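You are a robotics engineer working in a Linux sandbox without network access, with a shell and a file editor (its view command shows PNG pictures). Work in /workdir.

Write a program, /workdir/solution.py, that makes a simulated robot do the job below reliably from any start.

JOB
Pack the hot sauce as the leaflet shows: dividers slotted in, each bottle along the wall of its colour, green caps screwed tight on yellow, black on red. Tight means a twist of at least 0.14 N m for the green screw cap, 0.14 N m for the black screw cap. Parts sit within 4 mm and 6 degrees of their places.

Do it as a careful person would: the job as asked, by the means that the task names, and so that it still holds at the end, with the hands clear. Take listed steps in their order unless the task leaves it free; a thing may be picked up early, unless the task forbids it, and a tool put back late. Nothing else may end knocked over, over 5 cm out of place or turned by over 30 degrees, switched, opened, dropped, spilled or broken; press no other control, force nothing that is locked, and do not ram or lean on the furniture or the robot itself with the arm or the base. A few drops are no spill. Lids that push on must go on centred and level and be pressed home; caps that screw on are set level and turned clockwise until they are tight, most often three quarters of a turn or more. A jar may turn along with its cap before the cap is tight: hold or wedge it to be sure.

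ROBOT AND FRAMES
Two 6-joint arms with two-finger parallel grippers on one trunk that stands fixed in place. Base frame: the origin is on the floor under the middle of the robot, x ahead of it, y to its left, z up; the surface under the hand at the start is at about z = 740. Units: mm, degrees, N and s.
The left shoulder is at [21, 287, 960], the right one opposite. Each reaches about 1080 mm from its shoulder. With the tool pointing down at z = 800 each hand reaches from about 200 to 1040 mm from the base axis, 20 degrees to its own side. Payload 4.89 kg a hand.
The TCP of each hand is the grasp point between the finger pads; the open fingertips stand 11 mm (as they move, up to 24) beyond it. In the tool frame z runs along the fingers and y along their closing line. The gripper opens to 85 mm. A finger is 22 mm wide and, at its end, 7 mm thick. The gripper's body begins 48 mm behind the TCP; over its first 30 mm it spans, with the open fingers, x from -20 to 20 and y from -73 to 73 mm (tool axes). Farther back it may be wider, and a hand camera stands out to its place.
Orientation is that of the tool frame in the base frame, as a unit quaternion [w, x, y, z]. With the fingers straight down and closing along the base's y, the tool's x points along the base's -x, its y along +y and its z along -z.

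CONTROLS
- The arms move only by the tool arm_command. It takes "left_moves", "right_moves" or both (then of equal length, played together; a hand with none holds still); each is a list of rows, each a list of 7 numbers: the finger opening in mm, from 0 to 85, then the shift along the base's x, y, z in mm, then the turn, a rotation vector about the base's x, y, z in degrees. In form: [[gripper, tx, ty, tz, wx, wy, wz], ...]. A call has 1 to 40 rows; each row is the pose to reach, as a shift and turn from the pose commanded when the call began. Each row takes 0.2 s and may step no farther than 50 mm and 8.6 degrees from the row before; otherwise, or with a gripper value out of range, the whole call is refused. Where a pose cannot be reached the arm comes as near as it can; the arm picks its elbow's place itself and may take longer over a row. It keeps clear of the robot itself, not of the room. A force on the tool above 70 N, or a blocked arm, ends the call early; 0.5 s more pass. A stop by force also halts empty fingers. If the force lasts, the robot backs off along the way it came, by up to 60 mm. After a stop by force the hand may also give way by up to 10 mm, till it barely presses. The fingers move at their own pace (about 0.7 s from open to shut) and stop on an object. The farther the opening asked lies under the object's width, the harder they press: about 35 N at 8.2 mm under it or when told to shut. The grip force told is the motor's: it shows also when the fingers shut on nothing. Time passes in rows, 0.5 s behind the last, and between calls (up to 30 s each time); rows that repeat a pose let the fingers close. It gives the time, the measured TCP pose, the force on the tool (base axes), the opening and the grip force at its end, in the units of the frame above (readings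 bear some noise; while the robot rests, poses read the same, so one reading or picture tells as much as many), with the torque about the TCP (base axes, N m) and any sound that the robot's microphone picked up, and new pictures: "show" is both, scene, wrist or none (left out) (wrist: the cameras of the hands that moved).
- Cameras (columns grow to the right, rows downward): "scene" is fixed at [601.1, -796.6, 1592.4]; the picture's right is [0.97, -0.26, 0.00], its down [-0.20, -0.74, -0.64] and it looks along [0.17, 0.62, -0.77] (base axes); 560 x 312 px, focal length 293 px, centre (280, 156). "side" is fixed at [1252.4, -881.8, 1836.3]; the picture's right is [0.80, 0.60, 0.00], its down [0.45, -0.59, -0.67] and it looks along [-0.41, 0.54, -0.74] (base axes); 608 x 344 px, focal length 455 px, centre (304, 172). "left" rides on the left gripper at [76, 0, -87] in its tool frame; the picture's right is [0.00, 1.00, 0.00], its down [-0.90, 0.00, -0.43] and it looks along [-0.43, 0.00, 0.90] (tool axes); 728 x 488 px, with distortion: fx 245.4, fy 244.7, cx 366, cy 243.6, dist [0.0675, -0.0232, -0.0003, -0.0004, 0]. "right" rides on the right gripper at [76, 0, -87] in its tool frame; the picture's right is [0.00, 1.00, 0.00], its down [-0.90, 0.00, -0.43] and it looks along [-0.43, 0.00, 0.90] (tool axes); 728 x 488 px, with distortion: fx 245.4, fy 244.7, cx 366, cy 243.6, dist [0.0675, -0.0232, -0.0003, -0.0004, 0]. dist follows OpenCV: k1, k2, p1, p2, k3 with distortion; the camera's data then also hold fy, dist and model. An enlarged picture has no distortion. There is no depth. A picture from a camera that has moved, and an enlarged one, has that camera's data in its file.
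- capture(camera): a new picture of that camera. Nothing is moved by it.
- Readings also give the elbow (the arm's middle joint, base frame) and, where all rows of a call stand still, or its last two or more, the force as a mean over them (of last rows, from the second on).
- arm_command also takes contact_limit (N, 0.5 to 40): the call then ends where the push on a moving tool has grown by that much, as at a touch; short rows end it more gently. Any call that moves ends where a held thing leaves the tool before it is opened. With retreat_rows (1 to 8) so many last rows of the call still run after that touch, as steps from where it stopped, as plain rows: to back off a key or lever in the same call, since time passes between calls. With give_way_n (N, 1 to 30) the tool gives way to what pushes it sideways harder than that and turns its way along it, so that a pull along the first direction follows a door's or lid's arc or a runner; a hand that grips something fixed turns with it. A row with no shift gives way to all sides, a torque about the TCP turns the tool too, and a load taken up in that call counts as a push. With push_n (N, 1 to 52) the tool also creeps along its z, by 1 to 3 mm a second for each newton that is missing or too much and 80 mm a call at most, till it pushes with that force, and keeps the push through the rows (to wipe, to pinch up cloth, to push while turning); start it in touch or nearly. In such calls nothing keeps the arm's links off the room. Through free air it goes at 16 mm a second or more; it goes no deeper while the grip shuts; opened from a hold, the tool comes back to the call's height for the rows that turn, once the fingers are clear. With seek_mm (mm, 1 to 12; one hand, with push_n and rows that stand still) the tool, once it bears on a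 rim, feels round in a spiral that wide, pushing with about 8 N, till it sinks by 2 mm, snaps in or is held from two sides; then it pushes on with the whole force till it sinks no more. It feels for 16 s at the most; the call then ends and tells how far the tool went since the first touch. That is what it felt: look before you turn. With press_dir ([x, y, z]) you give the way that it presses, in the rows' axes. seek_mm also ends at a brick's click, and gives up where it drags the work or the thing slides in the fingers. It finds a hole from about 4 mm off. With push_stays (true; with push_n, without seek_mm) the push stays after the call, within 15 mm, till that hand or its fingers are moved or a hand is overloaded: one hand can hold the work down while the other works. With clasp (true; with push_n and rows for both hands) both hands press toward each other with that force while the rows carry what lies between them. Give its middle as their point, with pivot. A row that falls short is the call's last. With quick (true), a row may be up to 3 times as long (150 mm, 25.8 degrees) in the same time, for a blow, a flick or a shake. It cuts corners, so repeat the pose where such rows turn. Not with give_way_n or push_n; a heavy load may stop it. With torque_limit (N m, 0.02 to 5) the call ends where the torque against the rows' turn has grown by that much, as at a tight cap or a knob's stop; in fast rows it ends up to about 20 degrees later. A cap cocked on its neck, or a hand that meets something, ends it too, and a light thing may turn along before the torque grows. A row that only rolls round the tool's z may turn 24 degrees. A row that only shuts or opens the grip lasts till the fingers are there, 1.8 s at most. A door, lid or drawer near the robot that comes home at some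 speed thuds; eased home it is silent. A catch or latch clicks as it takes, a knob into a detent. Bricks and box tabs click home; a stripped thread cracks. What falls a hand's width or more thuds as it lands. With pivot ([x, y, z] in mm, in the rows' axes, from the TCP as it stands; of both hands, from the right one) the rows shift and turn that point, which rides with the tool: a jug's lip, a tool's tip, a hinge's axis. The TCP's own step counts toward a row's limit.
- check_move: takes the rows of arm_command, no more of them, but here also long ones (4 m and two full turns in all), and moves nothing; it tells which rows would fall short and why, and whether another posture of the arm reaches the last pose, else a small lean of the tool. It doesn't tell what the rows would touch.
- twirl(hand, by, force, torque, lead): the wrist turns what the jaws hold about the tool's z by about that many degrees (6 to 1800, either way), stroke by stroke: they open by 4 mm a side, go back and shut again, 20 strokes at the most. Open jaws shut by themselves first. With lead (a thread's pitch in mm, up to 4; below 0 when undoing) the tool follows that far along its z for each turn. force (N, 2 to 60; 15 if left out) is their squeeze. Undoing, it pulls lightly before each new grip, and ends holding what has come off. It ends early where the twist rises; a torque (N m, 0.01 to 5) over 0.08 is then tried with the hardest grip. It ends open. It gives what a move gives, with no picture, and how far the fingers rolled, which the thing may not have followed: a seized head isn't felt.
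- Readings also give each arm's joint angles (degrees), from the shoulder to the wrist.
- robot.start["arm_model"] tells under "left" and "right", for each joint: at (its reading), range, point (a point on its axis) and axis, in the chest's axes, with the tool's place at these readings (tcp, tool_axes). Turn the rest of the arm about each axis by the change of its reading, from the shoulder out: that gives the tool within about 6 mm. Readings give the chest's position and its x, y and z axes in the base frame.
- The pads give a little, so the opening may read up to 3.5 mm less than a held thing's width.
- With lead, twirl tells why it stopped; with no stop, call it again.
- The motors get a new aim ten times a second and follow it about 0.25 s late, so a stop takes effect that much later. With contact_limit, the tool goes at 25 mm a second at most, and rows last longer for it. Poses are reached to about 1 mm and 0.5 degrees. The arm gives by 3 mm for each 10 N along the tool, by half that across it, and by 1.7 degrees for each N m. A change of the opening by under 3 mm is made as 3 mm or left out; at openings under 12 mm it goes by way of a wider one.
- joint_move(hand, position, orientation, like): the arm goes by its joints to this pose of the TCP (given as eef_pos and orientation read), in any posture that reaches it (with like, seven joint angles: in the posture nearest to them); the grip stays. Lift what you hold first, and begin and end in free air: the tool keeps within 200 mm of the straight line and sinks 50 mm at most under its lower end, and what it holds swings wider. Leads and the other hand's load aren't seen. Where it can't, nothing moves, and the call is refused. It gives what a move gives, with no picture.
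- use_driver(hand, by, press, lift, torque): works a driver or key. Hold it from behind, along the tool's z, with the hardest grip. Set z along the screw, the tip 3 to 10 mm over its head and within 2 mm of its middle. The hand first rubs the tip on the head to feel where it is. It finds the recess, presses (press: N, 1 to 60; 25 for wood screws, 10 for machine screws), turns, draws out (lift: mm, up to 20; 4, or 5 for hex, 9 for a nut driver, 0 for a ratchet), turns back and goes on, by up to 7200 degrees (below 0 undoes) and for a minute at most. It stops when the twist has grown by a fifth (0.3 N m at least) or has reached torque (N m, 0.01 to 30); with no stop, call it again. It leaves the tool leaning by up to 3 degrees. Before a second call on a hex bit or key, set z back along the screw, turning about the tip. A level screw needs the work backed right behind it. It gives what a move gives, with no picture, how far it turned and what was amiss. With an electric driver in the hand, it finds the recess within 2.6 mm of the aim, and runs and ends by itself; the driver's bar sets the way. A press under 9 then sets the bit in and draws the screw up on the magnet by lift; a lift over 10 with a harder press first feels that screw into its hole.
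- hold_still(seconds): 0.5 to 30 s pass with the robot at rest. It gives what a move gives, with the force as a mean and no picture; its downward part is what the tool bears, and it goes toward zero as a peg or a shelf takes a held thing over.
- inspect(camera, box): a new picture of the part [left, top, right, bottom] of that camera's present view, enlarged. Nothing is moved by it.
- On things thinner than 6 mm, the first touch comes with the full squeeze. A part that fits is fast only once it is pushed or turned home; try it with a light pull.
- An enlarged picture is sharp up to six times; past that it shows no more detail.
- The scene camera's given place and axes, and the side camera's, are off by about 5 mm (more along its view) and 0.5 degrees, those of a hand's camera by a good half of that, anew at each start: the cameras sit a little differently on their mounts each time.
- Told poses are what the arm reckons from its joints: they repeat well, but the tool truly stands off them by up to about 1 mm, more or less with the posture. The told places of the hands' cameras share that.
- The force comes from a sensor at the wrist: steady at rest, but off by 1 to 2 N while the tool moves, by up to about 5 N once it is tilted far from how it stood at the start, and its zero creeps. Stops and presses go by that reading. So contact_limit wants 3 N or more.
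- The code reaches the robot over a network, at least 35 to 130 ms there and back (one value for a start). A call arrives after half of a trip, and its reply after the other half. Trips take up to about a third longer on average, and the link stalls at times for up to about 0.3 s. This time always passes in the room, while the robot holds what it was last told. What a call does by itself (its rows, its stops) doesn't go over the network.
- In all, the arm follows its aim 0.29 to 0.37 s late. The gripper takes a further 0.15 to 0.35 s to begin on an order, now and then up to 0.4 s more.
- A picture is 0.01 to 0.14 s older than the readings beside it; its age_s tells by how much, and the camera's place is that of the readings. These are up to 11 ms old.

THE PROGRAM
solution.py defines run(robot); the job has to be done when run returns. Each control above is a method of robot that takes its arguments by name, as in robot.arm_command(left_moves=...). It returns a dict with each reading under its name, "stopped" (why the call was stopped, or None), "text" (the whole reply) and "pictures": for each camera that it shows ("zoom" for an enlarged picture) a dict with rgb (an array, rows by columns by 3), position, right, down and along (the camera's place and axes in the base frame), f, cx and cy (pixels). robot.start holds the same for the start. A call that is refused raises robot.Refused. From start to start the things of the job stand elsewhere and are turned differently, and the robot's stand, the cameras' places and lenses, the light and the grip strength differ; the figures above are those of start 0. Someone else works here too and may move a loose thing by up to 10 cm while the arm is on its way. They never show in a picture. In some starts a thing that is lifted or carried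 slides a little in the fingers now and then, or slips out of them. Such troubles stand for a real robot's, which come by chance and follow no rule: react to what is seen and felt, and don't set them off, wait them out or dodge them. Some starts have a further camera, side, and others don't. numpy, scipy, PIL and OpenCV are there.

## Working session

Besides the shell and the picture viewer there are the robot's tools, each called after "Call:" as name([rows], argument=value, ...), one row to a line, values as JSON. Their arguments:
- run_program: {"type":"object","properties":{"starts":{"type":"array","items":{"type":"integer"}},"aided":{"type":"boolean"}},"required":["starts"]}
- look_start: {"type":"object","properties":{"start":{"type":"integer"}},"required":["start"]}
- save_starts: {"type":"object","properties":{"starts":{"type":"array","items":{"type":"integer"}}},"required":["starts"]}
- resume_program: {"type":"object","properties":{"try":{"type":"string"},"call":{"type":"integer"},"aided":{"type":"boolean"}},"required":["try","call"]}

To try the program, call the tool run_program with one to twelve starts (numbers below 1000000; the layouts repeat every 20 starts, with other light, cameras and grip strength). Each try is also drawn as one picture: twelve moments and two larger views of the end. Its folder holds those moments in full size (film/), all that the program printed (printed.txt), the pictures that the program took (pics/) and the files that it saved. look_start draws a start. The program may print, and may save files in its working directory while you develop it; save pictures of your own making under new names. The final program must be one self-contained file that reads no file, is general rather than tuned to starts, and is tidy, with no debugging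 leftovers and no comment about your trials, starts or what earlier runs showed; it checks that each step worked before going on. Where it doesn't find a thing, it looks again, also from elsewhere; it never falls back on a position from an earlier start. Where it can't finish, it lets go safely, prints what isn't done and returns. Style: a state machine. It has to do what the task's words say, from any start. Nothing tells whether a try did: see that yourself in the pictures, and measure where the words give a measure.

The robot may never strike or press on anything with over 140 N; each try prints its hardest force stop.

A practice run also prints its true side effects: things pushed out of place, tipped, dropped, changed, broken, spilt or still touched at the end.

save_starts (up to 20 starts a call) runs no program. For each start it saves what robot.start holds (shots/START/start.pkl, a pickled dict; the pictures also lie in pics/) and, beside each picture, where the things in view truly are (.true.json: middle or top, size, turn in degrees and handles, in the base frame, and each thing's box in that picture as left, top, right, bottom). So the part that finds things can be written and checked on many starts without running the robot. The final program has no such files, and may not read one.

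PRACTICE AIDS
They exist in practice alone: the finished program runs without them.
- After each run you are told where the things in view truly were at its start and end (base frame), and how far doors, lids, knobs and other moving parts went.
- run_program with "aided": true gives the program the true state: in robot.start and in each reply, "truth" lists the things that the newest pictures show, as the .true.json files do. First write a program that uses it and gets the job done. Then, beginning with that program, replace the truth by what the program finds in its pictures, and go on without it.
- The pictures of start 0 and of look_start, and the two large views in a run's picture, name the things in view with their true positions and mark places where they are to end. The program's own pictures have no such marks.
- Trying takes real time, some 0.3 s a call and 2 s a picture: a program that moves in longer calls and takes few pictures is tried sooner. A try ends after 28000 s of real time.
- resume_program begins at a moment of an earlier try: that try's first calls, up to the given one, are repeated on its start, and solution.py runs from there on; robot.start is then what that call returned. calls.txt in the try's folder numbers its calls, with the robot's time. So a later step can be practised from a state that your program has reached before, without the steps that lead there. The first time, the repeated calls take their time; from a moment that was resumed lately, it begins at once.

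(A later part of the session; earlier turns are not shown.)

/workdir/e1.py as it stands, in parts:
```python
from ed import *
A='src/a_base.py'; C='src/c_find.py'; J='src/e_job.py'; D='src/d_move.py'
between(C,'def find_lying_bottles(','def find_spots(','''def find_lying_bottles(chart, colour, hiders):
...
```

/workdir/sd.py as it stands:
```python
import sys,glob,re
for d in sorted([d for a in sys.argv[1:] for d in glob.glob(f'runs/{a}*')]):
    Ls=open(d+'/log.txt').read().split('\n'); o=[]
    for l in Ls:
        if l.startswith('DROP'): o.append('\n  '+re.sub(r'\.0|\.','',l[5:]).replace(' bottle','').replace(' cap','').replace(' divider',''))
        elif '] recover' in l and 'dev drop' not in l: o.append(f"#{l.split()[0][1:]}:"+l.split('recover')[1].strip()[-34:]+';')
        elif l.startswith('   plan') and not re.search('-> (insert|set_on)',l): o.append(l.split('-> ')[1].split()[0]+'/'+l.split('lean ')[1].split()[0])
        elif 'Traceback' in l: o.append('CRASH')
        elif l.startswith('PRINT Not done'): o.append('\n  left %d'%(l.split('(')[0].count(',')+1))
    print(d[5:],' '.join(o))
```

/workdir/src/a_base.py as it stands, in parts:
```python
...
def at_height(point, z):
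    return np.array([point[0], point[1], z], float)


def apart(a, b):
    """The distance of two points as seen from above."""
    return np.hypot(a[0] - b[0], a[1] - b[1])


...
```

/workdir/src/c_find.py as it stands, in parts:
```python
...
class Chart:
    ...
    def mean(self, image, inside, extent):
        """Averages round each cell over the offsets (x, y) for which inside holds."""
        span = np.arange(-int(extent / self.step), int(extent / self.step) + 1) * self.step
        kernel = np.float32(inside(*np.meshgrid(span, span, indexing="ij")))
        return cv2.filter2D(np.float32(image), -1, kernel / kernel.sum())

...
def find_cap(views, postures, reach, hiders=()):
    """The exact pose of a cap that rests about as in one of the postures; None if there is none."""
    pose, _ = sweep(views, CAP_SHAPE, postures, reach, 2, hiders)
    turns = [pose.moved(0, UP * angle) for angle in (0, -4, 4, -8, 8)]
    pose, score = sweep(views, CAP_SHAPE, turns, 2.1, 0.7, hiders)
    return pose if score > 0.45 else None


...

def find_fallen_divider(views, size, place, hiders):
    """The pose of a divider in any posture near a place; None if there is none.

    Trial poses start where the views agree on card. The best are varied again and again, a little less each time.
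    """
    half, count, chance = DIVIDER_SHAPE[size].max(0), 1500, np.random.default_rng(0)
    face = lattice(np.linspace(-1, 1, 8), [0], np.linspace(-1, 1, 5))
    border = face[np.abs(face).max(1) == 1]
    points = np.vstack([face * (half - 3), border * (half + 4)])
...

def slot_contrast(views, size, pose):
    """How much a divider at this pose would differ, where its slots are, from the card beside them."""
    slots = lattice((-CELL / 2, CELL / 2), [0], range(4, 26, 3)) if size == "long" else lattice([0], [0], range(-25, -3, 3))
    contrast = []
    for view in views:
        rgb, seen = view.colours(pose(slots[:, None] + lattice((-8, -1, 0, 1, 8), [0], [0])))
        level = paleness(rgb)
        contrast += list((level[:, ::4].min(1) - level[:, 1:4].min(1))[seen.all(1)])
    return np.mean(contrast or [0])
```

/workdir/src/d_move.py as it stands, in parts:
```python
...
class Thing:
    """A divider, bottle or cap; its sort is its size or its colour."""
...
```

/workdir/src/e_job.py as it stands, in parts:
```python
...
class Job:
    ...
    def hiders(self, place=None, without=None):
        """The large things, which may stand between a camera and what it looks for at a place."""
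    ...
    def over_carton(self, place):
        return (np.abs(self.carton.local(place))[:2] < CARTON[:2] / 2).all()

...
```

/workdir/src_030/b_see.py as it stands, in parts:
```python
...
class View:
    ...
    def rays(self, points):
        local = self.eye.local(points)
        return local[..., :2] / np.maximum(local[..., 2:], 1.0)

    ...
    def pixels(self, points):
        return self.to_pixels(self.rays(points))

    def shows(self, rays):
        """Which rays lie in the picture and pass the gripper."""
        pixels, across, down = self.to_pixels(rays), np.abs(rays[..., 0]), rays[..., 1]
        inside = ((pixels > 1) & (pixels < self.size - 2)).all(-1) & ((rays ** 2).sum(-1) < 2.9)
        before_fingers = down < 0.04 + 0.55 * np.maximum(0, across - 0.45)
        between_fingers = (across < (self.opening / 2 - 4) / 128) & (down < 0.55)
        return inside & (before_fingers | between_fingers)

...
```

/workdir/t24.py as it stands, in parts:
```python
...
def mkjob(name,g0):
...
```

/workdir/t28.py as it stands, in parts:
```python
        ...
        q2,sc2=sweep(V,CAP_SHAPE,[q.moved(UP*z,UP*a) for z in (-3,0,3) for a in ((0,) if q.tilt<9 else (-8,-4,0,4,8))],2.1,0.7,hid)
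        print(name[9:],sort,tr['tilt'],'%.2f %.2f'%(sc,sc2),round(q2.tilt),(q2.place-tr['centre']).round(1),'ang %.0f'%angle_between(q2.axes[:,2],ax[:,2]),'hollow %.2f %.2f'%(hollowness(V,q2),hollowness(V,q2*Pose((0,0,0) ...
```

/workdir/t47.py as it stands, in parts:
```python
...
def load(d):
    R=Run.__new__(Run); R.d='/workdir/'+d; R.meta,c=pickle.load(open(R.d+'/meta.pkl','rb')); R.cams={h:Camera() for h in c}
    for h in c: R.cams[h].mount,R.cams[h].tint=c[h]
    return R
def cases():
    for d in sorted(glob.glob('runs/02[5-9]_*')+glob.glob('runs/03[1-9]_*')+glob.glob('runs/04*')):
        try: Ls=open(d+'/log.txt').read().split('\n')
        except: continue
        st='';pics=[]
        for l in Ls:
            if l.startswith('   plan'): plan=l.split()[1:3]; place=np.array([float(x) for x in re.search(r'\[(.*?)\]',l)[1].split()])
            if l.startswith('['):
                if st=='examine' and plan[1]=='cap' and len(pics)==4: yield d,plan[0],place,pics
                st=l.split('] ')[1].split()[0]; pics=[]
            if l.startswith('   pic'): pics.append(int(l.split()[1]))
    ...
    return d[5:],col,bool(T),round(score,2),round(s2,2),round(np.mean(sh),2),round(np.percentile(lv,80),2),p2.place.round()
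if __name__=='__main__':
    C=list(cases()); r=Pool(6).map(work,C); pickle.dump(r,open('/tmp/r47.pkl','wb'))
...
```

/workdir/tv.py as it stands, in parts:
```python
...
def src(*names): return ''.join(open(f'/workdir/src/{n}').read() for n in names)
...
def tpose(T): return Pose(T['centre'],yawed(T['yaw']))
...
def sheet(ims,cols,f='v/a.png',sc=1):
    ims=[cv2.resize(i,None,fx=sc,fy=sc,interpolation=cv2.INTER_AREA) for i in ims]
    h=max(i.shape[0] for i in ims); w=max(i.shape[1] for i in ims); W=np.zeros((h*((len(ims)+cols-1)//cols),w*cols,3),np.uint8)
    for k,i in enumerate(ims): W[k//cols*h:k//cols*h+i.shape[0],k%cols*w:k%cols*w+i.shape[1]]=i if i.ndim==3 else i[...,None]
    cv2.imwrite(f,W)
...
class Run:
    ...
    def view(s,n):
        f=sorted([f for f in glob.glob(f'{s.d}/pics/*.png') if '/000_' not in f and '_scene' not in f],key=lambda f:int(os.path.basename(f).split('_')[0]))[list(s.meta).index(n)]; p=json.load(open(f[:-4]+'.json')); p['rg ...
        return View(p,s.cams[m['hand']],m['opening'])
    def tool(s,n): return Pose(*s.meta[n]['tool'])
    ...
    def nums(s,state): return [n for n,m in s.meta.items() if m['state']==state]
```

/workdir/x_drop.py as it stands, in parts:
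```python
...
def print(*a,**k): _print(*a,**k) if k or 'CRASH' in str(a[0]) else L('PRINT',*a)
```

```bash
cd /workdir && python3 sd.py 041 | cut -c1-260
```

```text
041_start1 
  short at [677 -31 908] -> [([687, -11, 813], 90)] hand_over/0 
  short at [687  -5 908] -> [([720, 29, 801], 56)] #210:no short divider is within reach; #265:no short divider is within reach; #321:no short divider is within reach; #377:no short divider is within reach; 
  left 13
041_start10 
  long at [668 220 908] -> [([716, 276, 778], 94)] hand_over/4 
  short at [632 155 908] -> [([634, 143, 812], 90)] hand_over/0 
  short at [653 186 908] -> [([649, 179, 812], 90)] hand_over/0 
  left 12
041_start15 
  long at [601  11 893] -> [([605, 14, 813], 90)] hand_over/0 
  left 12
041_start43 
  long at [747  92 908] -> [([768, 162, 820], 25)] #119:no long divider is within reach; #179:no long divider is within reach; #239:no long divider is within reach; #299:no long divider is within reach; 
  left 15
041_start6 
  long at [615  61 908] -> [([639, 103, 783], 15)] #111:no long divider is within reach; #171:no long divider is within reach; #231:no long divider is within reach; #291:no long divider is within reach; 
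  left 15
041_start9 
  short at [584 -64 893] -> [([584, -63, 779], 0)] 
  short at [584 -13 908] -> [([627, 49, 801], 54)] #175:no short divider is within reach; #231:no short divider is within reach; #287:no short divider is within reach; #343:no short divider is within reach; 
  left 13
```

```bash
cd /workdir && for s in 1 43 6 9; do echo "== $s"; grep "fallen \[" runs/041_start$s/log.txt | tail -3 | cut -c1-130; done; cat > t45.py <<'E'
from t47 import *
ims=[]
for s in (1,43,6,9):
    R=load(f'runs/041_start{s}'); ns=R.nums('find_fallen_dividers')[-16:]
    T=[t for n in ns for t in R.meta[n]['truth'] if 'divider' in t['name'] and t['tilt']>5][0]; c=np.array(T['centre'])
    V=[v for v in map(R.view,ns) if v.shows(v.rays(c))]; V.sort(key=lambda v:np.linalg.norm(v.pixels(c)-v.size/2))
    ims+=[np.ascontiguousarray(v.raw[:,:,::-1]) for v in V[:2]]
sheet(ims[::2]+ims[1::2],4,sc=0.45)
E
python3 t45.py
```

```text
== 1
   fallen [('short divider', array([721.,  29., 800.]), 56, 'err [ 1.   0.4 -0.7] yaw -0.1 ttilt 56')]
   fallen [('short divider', array([721.,  29., 800.]), 56, 'err [ 0.9  0.4 -0.6] yaw -0.1 ttilt 56')]
   fallen [('short divider', array([721.,  29., 800.]), 56, 'err [ 1.2  0.4 -0.5] yaw -0.1 ttilt 56')]
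== 43
   fallen []
   fallen []
   fallen []
== 6
   fallen [('long divider', array([639., 103., 782.]), 16, 'err [-0.   0.3 -0.6] yaw 0.2 ttilt 15')]
   fallen [('long divider', array([639., 103., 782.]), 16, 'err [-0.1  0.4 -1.1] yaw 0.1 ttilt 15')]
   fallen [('long divider', array([639., 103., 783.]), 16, 'err [ 0.1  0.1 -0.2] yaw 0.2 ttilt 15')]
== 9
   fallen []
   fallen []
   fallen []
```

View /workdir/v/a.png

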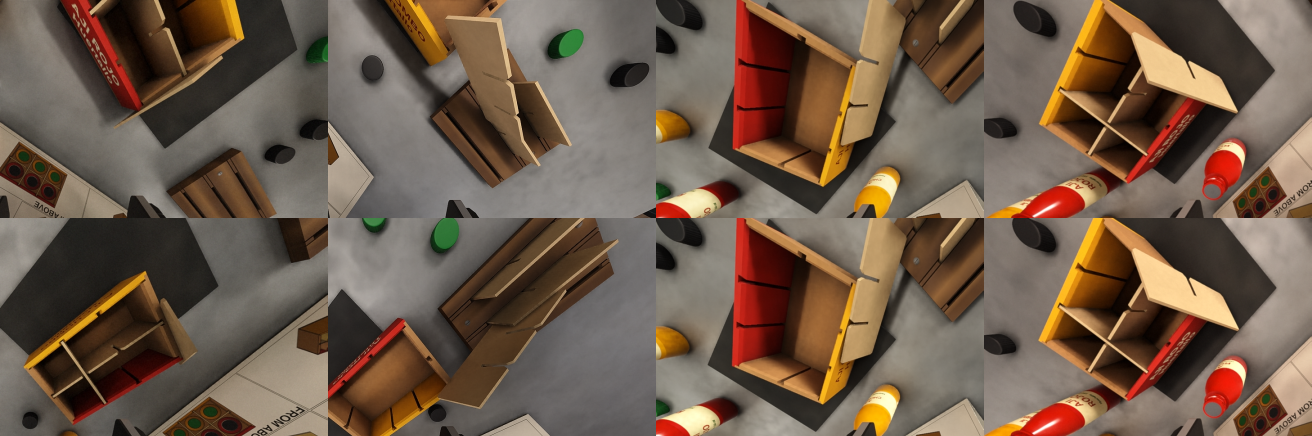

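```bash
cd /workdir
cat > t50.py <<'E'
from t47 import load,Pool,re
from t24 import *
def cases():
    for d in sorted(glob.glob('runs/03[1-8]_*')+glob.glob('runs/04*')):
        try: R=load(d)
        except Exception: continue
        ns=list(R.meta); seen=[]
        for n in R.nums('find_fallen_dividers'):
            i=ns.index(n)
            if R.meta[ns[i-1]]['state']=='find_fallen_dividers': continue
            grp=list(takewhile(lambda m:R.meta[m]['state']=='find_fallen_dividers',ns[i:])); sv=[m for m in R.nums('survey') if m<n][-8:]
            T={tuple(t['centre']):t for m in grp+sv for t in R.meta[m]['truth'] if 'divider' in t['name']}
            F=[t for t in T.values() if t['tilt']>3]
            if len(sv)==8 and F and not any(apart(F[0]['centre'],c)<5 for c in seen): seen.append(F[0]['centre']); yield d,sv[0],grp,F[0],list(T.values())
def job(c):
    d,g0,grp,F,T=c; j=mkjob(d[5:],g0); R=load(d)
    for t in T:
        if t['tilt']<=3 and not j.over_carton(t['centre']): j.things.append(Thing('divider',t['name'].split()[0],tpose(t)))
    return j,R
def work(c):
    d,g0,grp,F,T=c; j,R=job(c); size=F['name'].split()[0]; o=[]; best=None
    for k in range(0,len(grp)-3,4):
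        V=[R.view(n) for n in grp[k:k+4]]; place=at_height(np.mean([R.tool(n)((60,0,0)) for n in grp[k:k+4]],0),765)
        if apart(place,F['centre'])>170: continue
        p=find_fallen_divider(V,size,place,j.hiders(place)); o.append(('%.2f %.2f'%tuple(DBG),None if p is None else round(float(np.linalg.norm(p.place-F['centre'])),1)))
        if p and best is None: best=(p.place,p.axes)
    return d[5:],F['centre'],F['tilt'],o,best
DBG=[0,0]
s=src('c_find.py'); s=s[s.index('def find_fallen_divider'):s.index('def slot_contrast')].replace('    return pose if score','    DBG[:]=score.max(),belief\n    return pose if score'); exec(s)
if __name__=='__main__':
    C=list(cases()); r=Pool(8).map(work,C); pickle.dump((C,r),open('/tmp/r50.pkl','wb'))
    for x in r:
        if '-v' in sys.argv or any(o[1] is None or o[1]>2 for o in x[3]): print(x[0],[int(v) for v in x[1]],x[2],*x[3])
    print(len(r),'min ok',min(float(o[0].split()[0]) for x in r for o in x[3] if o[1] is not None and o[1]<2))
E
nproc; time python3 t50.py
```

```text
2multiprocessing.pool.RemoteTraceback: 
"""
Traceback (most recent call last):
  File "/workdir/t50.py", line 21, in work
    d,g0,grp,F,T=c; j,R=job(c); size=F['name'].split()[0]; o=[]; best=None
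                        ~~~^^^
  File "/workdir/t50.py", line 16, in job
    d,g0,grp,F,T=c; j=mkjob(d[5:],g0); R=load(d)
                      ~~~~~^^^^^^^^^^
  File "/workdir/t24.py", line 9, in mkjob
    j=Job(Rb); ns=R.nums('survey'); g=[n for n in ns if n>=g0][:8]; V=[R.view(n) for n in g]; j.carton=R.carton(g[0])
                                                                                                                ~^^^
IndexError: list index out of range
"""

The above exception was the direct cause of the following exception:

Traceback (most recent call last):
  File "/workdir/t50.py", line 31, in <module>
    C=list(cases()); r=Pool(8).map(work,C); pickle.dump((C,r),open('/tmp/r50.pkl','wb'))
                       ~~~~~~~~~~~^^^^^^^^
IndexError: list index out of range

real	2m45.042s
user	5m15.486s
sys	0m3.641s
```

```bash
cd /workdir && ls && wc -l src/*.py && cat build.sh xd.sh && cat t24.py t47.py t50.py
```

```text
aid_base.py
build.sh
calib.pkl
collect.py
dev_tail.py
ds.py
e1.py
e2.py
ed.py
lib0.py
mont.py
pics
runs
safe_030.py
sd.py
shots
sm.py
solution.py
src
src_030
start0
t1.py
t10.py
t2.py
t20.py
t21.py
t22.py
t23.py
t24.py
t25.py
t26.py
t27.py
t28.py
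t29.py
t3.py
t30.py
t31.py
t32.py
t33.py
t34.py
t35.py
t36.py
t37.py
t38.py
t39.py
t4.py
t40.py
t41.py
t42.py
t43.py
t44.py
t45.py
t46.py
t47.py
t48.py
t49.py
t5.py
t50.py
t6.py
t7.py
t8.py
t9.py
t_col.py
truth_all.py
tv.py
v
x_caps.py
x_div.py
x_drop.py
x_tight.py
xb.sh
xd.sh
  135 src/a_base.py
  190 src/b_see.py
  368 src/c_find.py
  254 src/d_move.py
  804 src/e_job.py
 1751 total
#!/bin/bash
cd /workdir; cat src/[a-z]_*.py > solution.py; for f in "$@"; do cat $f >> solution.py; done; python3 -c "import ast;ast.parse(open('solution.py').read())" && wc -l solution.py
#!/bin/bash
# xd.sh "'bottle'" seed off
cd /workdir; echo "KINDS=($1,); SEED=${2:-0}; OFF=${3:-45}" > /tmp/cfg.py; ./build.sh dev_tail.py x_drop.py /tmp/cfg.py
from tv import *
exec(src('d_move.py','e_job.py'))
import pickle
def mkjob(name,g0):
    R=Run(name); s=int(name.split('start')[1])%20
    class Rb:
        start=pickle.load(open(f'shots/{s}/start.pkl','rb'))
        def capture(camera): return Rb.start
    j=Job(Rb); ns=R.nums('survey'); g=[n for n in ns if n>=g0][:8]; V=[R.view(n) for n in g]; j.carton=R.carton(g[0])
    T=[t for n in g for t in R.meta[n]['truth']]
    for se in j.seats: se.filled=any(se.kind in t['name'] and np.linalg.norm(j.carton(se.local.place)-t['centre'])<8 for t in T)
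    j.board=find_board([R.view(n) for n in R.nums('get_bearings')[:8]]); j.take_stock(V); return j
if __name__=='__main__':
  for name,g0 in (('021_start5',173),('021_start8',177),('022_start13',179),('022_start17',249),('022_start18',220)):
    j=mkjob(name,g0); th=[t for t in j.things if not t.upright]; j.things=[t for t in j.things if t.kind=='cap' or str(t)!=str(th[0])]+th
    t0=time.time()
    try: j.choose(); t=j.transfer; print(name,len(th),t.thing.pose.place.round(),t.arm.name,t.grip.lean,'bank %.2f'%t.pick.axes[2,1],'gap %.0f'%Clearance(t.arm,j.obstacles(t.thing),60)(t.pick),t.goal.place.round(),round(t.goal.tilt),'%.1fs'%(time.time()-t0))
    except Trouble as e: print(name,len(th),e,'%.1fs'%(time.time()-t0))
from tv import *
import re
from multiprocessing import Pool
def load(d):
    R=Run.__new__(Run); R.d='/workdir/'+d; R.meta,c=pickle.load(open(R.d+'/meta.pkl','rb')); R.cams={h:Camera() for h in c}
    for h in c: R.cams[h].mount,R.cams[h].tint=c[h]
    return R
def cases():
    for d in sorted(glob.glob('runs/02[5-9]_*')+glob.glob('runs/03[1-9]_*')+glob.glob('runs/04*')):
        try: Ls=open(d+'/log.txt').read().split('\n')
        except: continue
        st='';pics=[]
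        for l in Ls:
            if l.startswith('   plan'): plan=l.split()[1:3]; place=np.array([float(x) for x in re.search(r'\[(.*?)\]',l)[1].split()])
            if l.startswith('['):
                if st=='examine' and plan[1]=='cap' and len(pics)==4: yield d,plan[0],place,pics
                st=l.split('] ')[1].split()[0]; pics=[]
            if l.startswith('   pic'): pics.append(int(l.split()[1]))
def work(c):
    d,col,place,pics=c; R=load(d); V=[R.view(n) for n in pics]
    pose,score=sweep(V,CAP_SHAPE,cap_postures(place,15),18,2)
    p2,s2=sweep(V,CAP_SHAPE,[pose.moved(0,UP*a) for a in(0,-4,4,-8,8)],2.1,0.7)
    pts=p2(CAP_SHAPE*0.6); sh=[];lv=[]
    for v in V:
        rgb,seen=v.colours(pts); sh+=list(has_colour(rgb,'green' if col=='green' else 'grey')[seen]); lv+=list(rgb.max(-1)[seen])
    T=[t for n in pics for t in R.meta[n]['truth'] if 'cap' in t['name'] and apart(t['centre'],p2.place)<8]
    return d[5:],col,bool(T),round(score,2),round(s2,2),round(np.mean(sh),2),round(np.percentile(lv,80),2),p2.place.round()
if __name__=='__main__':
    C=list(cases()); r=Pool(6).map(work,C); pickle.dump(r,open('/tmp/r47.pkl','wb'))
    for col in('black','green'):
        a=np.array([x[3:7] for x in r if x[2] and x[1]==col]); print(col,len(a),'true min',a.min(0),'med',np.median(a,0),'max',a.max(0))
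    for x in r:
        if not x[2]: print(*x)
from t47 import load,Pool,re
from t24 import *
def cases():
    for d in sorted(glob.glob('runs/03[1-8]_*')+glob.glob('runs/04*')):
        try: R=load(d)
        except Exception: continue
        ns=list(R.meta); seen=[]
        for n in R.nums('find_fallen_dividers'):
            i=ns.index(n)
            if R.meta[ns[i-1]]['state']=='find_fallen_dividers': continue
            grp=list(takewhile(lambda m:R.meta[m]['state']=='find_fallen_dividers',ns[i:])); sv=[m for m in R.nums('survey') if m<n][-8:]
            T={tuple(t['centre']):t for m in grp+sv for t in R.meta[m]['truth'] if 'divider' in t['name']}
            F=[t for t in T.values() if t['tilt']>3]
            if len(sv)==8 and F and not any(apart(F[0]['centre'],c)<5 for c in seen): seen.append(F[0]['centre']); yield d,sv[0],grp,F[0],list(T.values())
def job(c):
    d,g0,grp,F,T=c; j=mkjob(d[5:],g0); R=load(d)
    for t in T:
        if t['tilt']<=3 and not j.over_carton(t['centre']): j.things.append(Thing('divider',t['name'].split()[0],tpose(t)))
    return j,R
def work(c):
    d,g0,grp,F,T=c; j,R=job(c); size=F['name'].split()[0]; o=[]; best=None
    for k in range(0,len(grp)-3,4):
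        V=[R.view(n) for n in grp[k:k+4]]; place=at_height(np.mean([R.tool(n)((60,0,0)) for n in grp[k:k+4]],0),765)
        if apart(place,F['centre'])>170: continue
        p=find_fallen_divider(V,size,place,j.hiders(place)); o.append(('%.2f %.2f'%tuple(DBG),None if p is None else round(float(np.linalg.norm(p.place-F['centre'])),1)))
        if p and best is None: best=(p.place,p.axes)
    return d[5:],F['centre'],F['tilt'],o,best
DBG=[0,0]
s=src('c_find.py'); s=s[s.index('def find_fallen_divider'):s.index('def slot_contrast')].replace('    return pose if score','    DBG[:]=score.max(),belief\n    return pose if score'); exec(s)
if __name__=='__main__':
    C=list(cases()); r=Pool(8).map(work,C); pickle.dump((C,r),open('/tmp/r50.pkl','wb'))
    for x in r:
        if '-v' in sys.argv or any(o[1] is None or o[1]>2 for o in x[3]): print(x[0],[int(v) for v in x[1]],x[2],*x[3])
    print(len(r),'min ok',min(float(o[0].split()[0]) for x in r for o in x[3] if o[1] is not None and o[1]<2))
```

```bash
cd /workdir && cat src/a_base.py src/b_see.py
```

```text
"""Packs the hot sauce: dividers into the carton, bottles into the cells, caps screwed tight.

Lengths are in mm, angles in degrees, forces in N, all in the robot's base frame.
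"""
from contextlib import suppress
from functools import cache
from itertools import product, takewhile
from operator import itemgetter

import cv2
import numpy as np
from scipy import ndimage
from scipy.spatial import ConvexHull
from scipy.spatial.distance import cdist
from scipy.spatial.transform import Rotation

HANDS = ("left", "right")
UP = np.array([0.0, 0.0, 1.0])
DOWN = np.diag([-1.0, 1.0, -1.0])
TABLE, MAT = 740.0, 3.0
FINGERTIP = 24.0

CARTON = np.array([166.0, 115.0, 68.0])
CARTON_FLOOR = 4.0
CELL = 51.0
RACK = np.array([178.0, 130.0, 18.0])
RACK_FLOOR = 4.0
DIVIDER_LENGTH = {"long": 158.0, "short": 107.0}
DIVIDER_HEIGHT, DIVIDER_THICKNESS = 64.0, 3.0
BOTTLE_HEIGHT, BOTTLE_RADIUS = 140.0, 22.5
CAP_HEIGHT, CAP_RADIUS, CAP_TRAVEL = 17.0, 15.0, 4.0
CAP_FOR = {"red": "black", "yellow": "green"}


def turn(vector):
    """The rotation matrix of a rotation vector."""
    return Rotation.from_rotvec(vector, degrees=True).as_matrix()


def turn_vector(matrix):
    return Rotation.from_matrix(matrix).as_rotvec(degrees=True)


def yawed(angle):
    return turn(UP * angle)


def heading(vector):
    return np.degrees(np.arctan2(vector[1], vector[0]))


def wrap(angle, period=360.0):
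    return (angle + period / 2) % period - period / 2


def unit(vector):
    return vector / max(np.linalg.norm(vector), 1e-9)


def angle_between(a, b):
    return np.degrees(np.arccos(np.clip(unit(a) @ unit(b), -1, 1)))


def at_height(point, z):
    return np.array([point[0], point[1], z], float)


def apart(a, b):
    """The distance of two points as seen from above."""
    return np.hypot(a[0] - b[0], a[1] - b[1])


def lattice(xs, ys, zs):
    return np.stack(np.meshgrid(xs, ys, zs, indexing="ij"), -1).reshape(-1, 3).astype(float)


def corners(size):
    return lattice(*[(-s / 2, s / 2) for s in size])


def rings(*radius_and_height, count=36):
    a = np.linspace(0, 2 * np.pi, count, endpoint=False)
    return np.vstack([np.c_[r * np.cos(a), r * np.sin(a), np.full(count, z)]
                      for r, z in radius_and_height])


# Convex shapes about each thing's middle.
CARTON_SHAPE = corners(CARTON)
BOTTLE_BODY = rings((22.5, -70), (22.5, 15), (19.5, 33), (13, 48), count=24)
BOTTLE_SHAPE = np.vstack([BOTTLE_BODY, rings((11.5, 70), count=24)])
FOIL_SHAPE = rings((8.27, 70.0))
CAP_SHAPE = rings((14.85, -8.5), (14.7, 7.5), (13.8, 8.5))
DIVIDER_SHAPE = {size: corners((length, DIVIDER_THICKNESS, DIVIDER_HEIGHT))
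                 for size, length in DIVIDER_LENGTH.items()}


class Pose:
    """A place and axes (the columns of a matrix)."""

    def __init__(self, place, axes=np.eye(3)):
        self.place, self.axes = np.array(place, float), np.array(axes, float)

    def __call__(self, points):
        return np.asarray(points, float) @ self.axes.T + self.place

    def __mul__(self, other):
        return Pose(self(other.place), self.axes @ other.axes)

    def inverse(self):
        return Pose(-self.place @ self.axes, self.axes.T)

    def local(self, points):
        return (np.asarray(points, float) - self.place) @ self.axes

    def moved(self, shift, rotation=(0, 0, 0)):
        return Pose(self.place + shift, turn(rotation) @ self.axes)

    def at(self, z):
        return Pose(at_height(self.place, z), self.axes)

    @property
    def yaw(self):
        return heading(self.axes[:, 0])

    @property
    def tilt(self):
        return angle_between(self.axes[:, 2], UP)


AS_IT_IS, TURNED_OVER = Pose((0, 0, 0)), Pose((0, 0, 0), DOWN)


def lying(place, yaw):
    """The pose of a thing on its side, with its top toward this heading."""
    return Pose(place, yawed(yaw) @ turn((0, 90, 0)))


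# ---------------------------------------------------------------- pictures

WARM, COOL = np.array([1.0, 0.0, -1.0]), np.array([-1.0, 0.0, 1.0])
GREEN, DARK, PALE = np.array([-1.0, 1.0, 0.0]), np.full(3, -0.5), np.array([1.5, 0.0, -0.75])


class Camera:
    """What is learnt about a hand's camera: its colour cast and how it sits on its mount."""

    def __init__(self):
        self.tint = np.ones(3)
        self.mount = np.zeros(6)


class View:
    """A picture of a hand's camera."""

    def __init__(self, picture, camera, opening):
        self.camera, self.opening = camera, opening
        self.raw = np.asarray(picture["rgb"])[..., :3]
        axes = np.stack([picture[k] for k in ("right", "down", "along")], 1)
        self.told = Pose(picture["position"], Rotation.from_matrix(axes).as_matrix())
        self.focal = np.array([picture["f"], picture.get("fy", picture["f"])], float)
        self.centre = np.array([picture["cx"], picture["cy"]], float)
        self.radial = np.array(picture.get("dist", (0, 0))[:2], float)
        self.size = np.array(self.raw.shape[1::-1])
        self._rgb = None

    @property
    def eye(self):
        return self.told * Pose(self.camera.mount[:3], turn(self.camera.mount[3:]))

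    @property
    def rgb(self):
        """The picture without its colour cast, scaled so that the table is near 1."""
        if self._rgb is None:
            rgb = cv2.GaussianBlur(self.raw.astype(np.float32), (0, 0), 0.7)
            self._rgb = rgb / np.float32(self.camera.tint)
        return self._rgb

    def rays(self, points):
        local = self.eye.local(points)
        return local[..., :2] / np.maximum(local[..., 2:], 1.0)

    def to_pixels(self, rays):
        square = np.minimum((rays ** 2).sum(-1, keepdims=True), 2.9)
        bend = 1 + square * (self.radial[0] + square * self.radial[1])
        return rays * bend * self.focal + self.centre

    def pixels(self, points):
        return self.to_pixels(self.rays(points))

    def shows(self, rays):
        """Which rays lie in the picture and pass the gripper."""
        pixels, across, down = self.to_pixels(rays), np.abs(rays[..., 0]), rays[..., 1]
        inside = ((pixels > 1) & (pixels < self.size - 2)).all(-1) & ((rays ** 2).sum(-1) < 2.9)
        before_fingers = down < 0.04 + 0.55 * np.maximum(0, across - 0.45)
        between_fingers = (across < (self.opening / 2 - 4) / 128) & (down < 0.55)
        return inside & (before_fingers | between_fingers)

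    def sample(self, image, pixels):
        pixels = np.float32(pixels)
        return cv2.remap(image, pixels[..., 0], pixels[..., 1], cv2.INTER_LINEAR,
                         borderMode=cv2.BORDER_REPLICATE)

    def colours(self, points):
        """The colours at points of the room, and which of the points are in sight."""
        rays = self.rays(points)
        shape = rays.shape[:-1]
        pixels = self.to_pixels(rays).reshape(shape[0], -1, 2)
        return self.sample(self.rgb, pixels).reshape(*shape, 3), self.shows(rays)

    def beside(self, solids):
        """A picture that is 0 where one of the convex solids shows, else 1."""
        free = np.ones(self.raw.shape[:2], np.uint8)
        for solid in solids:
            pixels = np.clip(self.pixels(solid), -3000, 3000)
            cv2.fillConvexPoly(free, cv2.convexHull(np.int32(np.round(pixels))), 0)
        return np.float32(cv2.erode(free, np.ones((5, 5), np.uint8)))


def has_colour(rgb, colour):
    r, g, b = rgb[..., 0], rgb[..., 1], rgb[..., 2]
    if colour == "red":
        return (r > 0.3) & (g < 0.5 * r) & (b < 0.5 * r)
    if colour == "yellow":
        return (r > 0.4) & (g > 0.55 * r) & (g < 0.95 * r) & (b < 0.33 * r)
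    if colour == "green":
        return (g > 0.2) & (g > 1.35 * r) & (g > 1.2 * b)
    if colour == "tan":
        return (r > 0.4) & (g > 0.6 * r) & (g < 0.95 * r) & (b > 0.33 * r) & (b < 0.8 * r)
    if colour == "card":
        return (r > 0.45) & (g > 0.74 * r) & (g < 1.03 * r) & (b > 0.36 * r) & (b < 0.8 * r)
    if colour == "cream":
        return (r > 0.6) & (g > 0.85 * r) & (b > 0.5 * r) & (b < 0.88 * r)
    brightest = rgb.max(-1)
    if colour == "table":
        return (rgb.min(-1) > 0.84 * brightest) & (brightest > 0.5)
    return rgb.min(-1) > 0.75 * brightest - 0.03


def silhouette(view, shape, pose):
    """Points along the outline that a convex shape has in a view, and its direction there, in the shape's frame."""
    order = cv2.convexHull(np.float32(view.rays(pose(shape))), returnPoints=False)[:, 0]
    spacing = max(np.ptp(shape, axis=0).max() / 40, 1.5)
    own, along = [], []
    for a, b in zip(shape[order], shape[np.roll(order, -1)]):
        length = np.linalg.norm(b - a)
        count = max(round(length / spacing), 3 if length > 2.9 else 1)
        own += [a + (b - a) * (k + 1) / (count + 1) for k in range(count)]
        along += [unit(b - a)] * count
    return np.array(own), np.array(along)


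class Outline:
    """Where a view shows the edge of a convex shape, searched near where it is expected."""

    def __init__(self, view, free, shape, pose, cue, reach):
        own, along = silhouette(view, shape, pose)
        rays = view.rays(pose(own))
        keep = view.shows(rays) & (view.sample(free, view.to_pixels(rays)[None])[0] > 0.5)
        self.view, self.own, self.share = view, own[keep], keep.mean()
        if not keep.any():
            return
        pixels = view.pixels(pose(self.own))
        tangent = view.pixels(pose(self.own + 0.5 * along[keep])) - pixels
        tangent /= np.linalg.norm(tangent, axis=1, keepdims=True) + 1e-9
        self.normal = np.c_[tangent[:, 1], -tangent[:, 0]]
        self.scale = view.eye.local(pose(self.own))[:, 2] / view.focal[0]
        half = int(np.clip(reach / np.median(self.scale), 2, 60)) + 2
        steps = np.arange(-half, half + 1)
        line = pixels[:, None] + steps[:, None] * self.normal[:, None]
        level = sum(view.sample(view.rgb, line + k * tangent[:, None]) for k in (-1, 0, 1)) @ cue / 3
        fall = level[:, :-2] - level[:, 2:]
        steep = ndimage.gaussian_filter1d(np.tanh(2 * level) if cue is WARM else level, 1.2, 1, 1)
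        nearness = 1 - 0.4 * (steps[1:-1] / half) ** 2
        best = np.clip((-steep[:, 1:-1] * nearness).argmax(1), 1, fall.shape[1] - 2)
        window = np.clip(best[:, None] + np.arange(-2, 3), 0, fall.shape[1] - 1)
        weight = np.maximum(np.take_along_axis(fall, window, 1), 0) ** 2 + 1e-9
        offset = (steps[1:-1][window] * weight).sum(1) / weight.sum(1)
        self.found = pixels + offset[:, None] * self.normal
        self.clear = np.sqrt(weight.max(1)) > 0.04

    def misses(self, pose):
        """How far each edge point lies from the shape's outline at this pose."""
        gap = self.view.pixels(pose(self.own)) - self.found
        return (gap * self.normal).sum(1) * self.scale * self.clear


def fit(views, shape, pose, cue, freedom, reaches, hiders=(), cameras=()):
    """Moves a convex shape until its outline lies on the edges in the views.

    freedom is how far the pose may be off in its three shifts and turns; the mounts of the
    given cameras are fitted along with it. Gives the pose and the share of outline that agrees.
    """
    spread = np.concatenate([freedom] + [[3, 3, 3, 0.4, 0.4, 0.4]] * len(cameras))
    free = np.flatnonzero(spread)
    change = np.concatenate([np.zeros(6)] + [camera.mount for camera in cameras])

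    def apply(values):
        change[free] = values * spread[free]
        for k, camera in enumerate(cameras, 1):
            camera.mount = change[6 * k:6 * k + 6].copy()
        return pose.moved(change[:3], change[3:6])

    def misses(values):
        trial = apply(values)
        return np.concatenate([outline.misses(trial) for outline in outlines])

    values, identity = change[free] / spread[free], np.eye(len(free))
    masks = [view.beside(hiders) for view in views]
    for reach in reaches:
        outlines = [Outline(*pair, shape, apply(values), cue, reach) for pair in zip(views, masks)]
        outlines = [outline for outline in outlines if len(outline.own) >= 6]
        if not outlines:
            return pose, 0.0
        noise = np.concatenate([0.3 + o.scale for o in outlines])
        base = misses(values)
        slopes = np.stack([misses(values + 0.01 * row) - base for row in identity], 1) / 0.01
        step = np.zeros(len(free))
        for tolerance in np.geomspace(reach, max(reach / 8, 0.4), 8):
            weight = 1 / (1 + ((base + slopes @ step) / tolerance) ** 2) ** 2 / noise ** 2 / 4
            weighted = slopes.T * weight
            step = -np.linalg.solve(weighted @ slopes + identity, weighted @ base + values)
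        values = values + step
    result = apply(values)
    agree = np.concatenate([o.clear & (np.abs(o.misses(result)) < 0.4 + o.scale) for o in outlines])
    return result, agree.mean()
```

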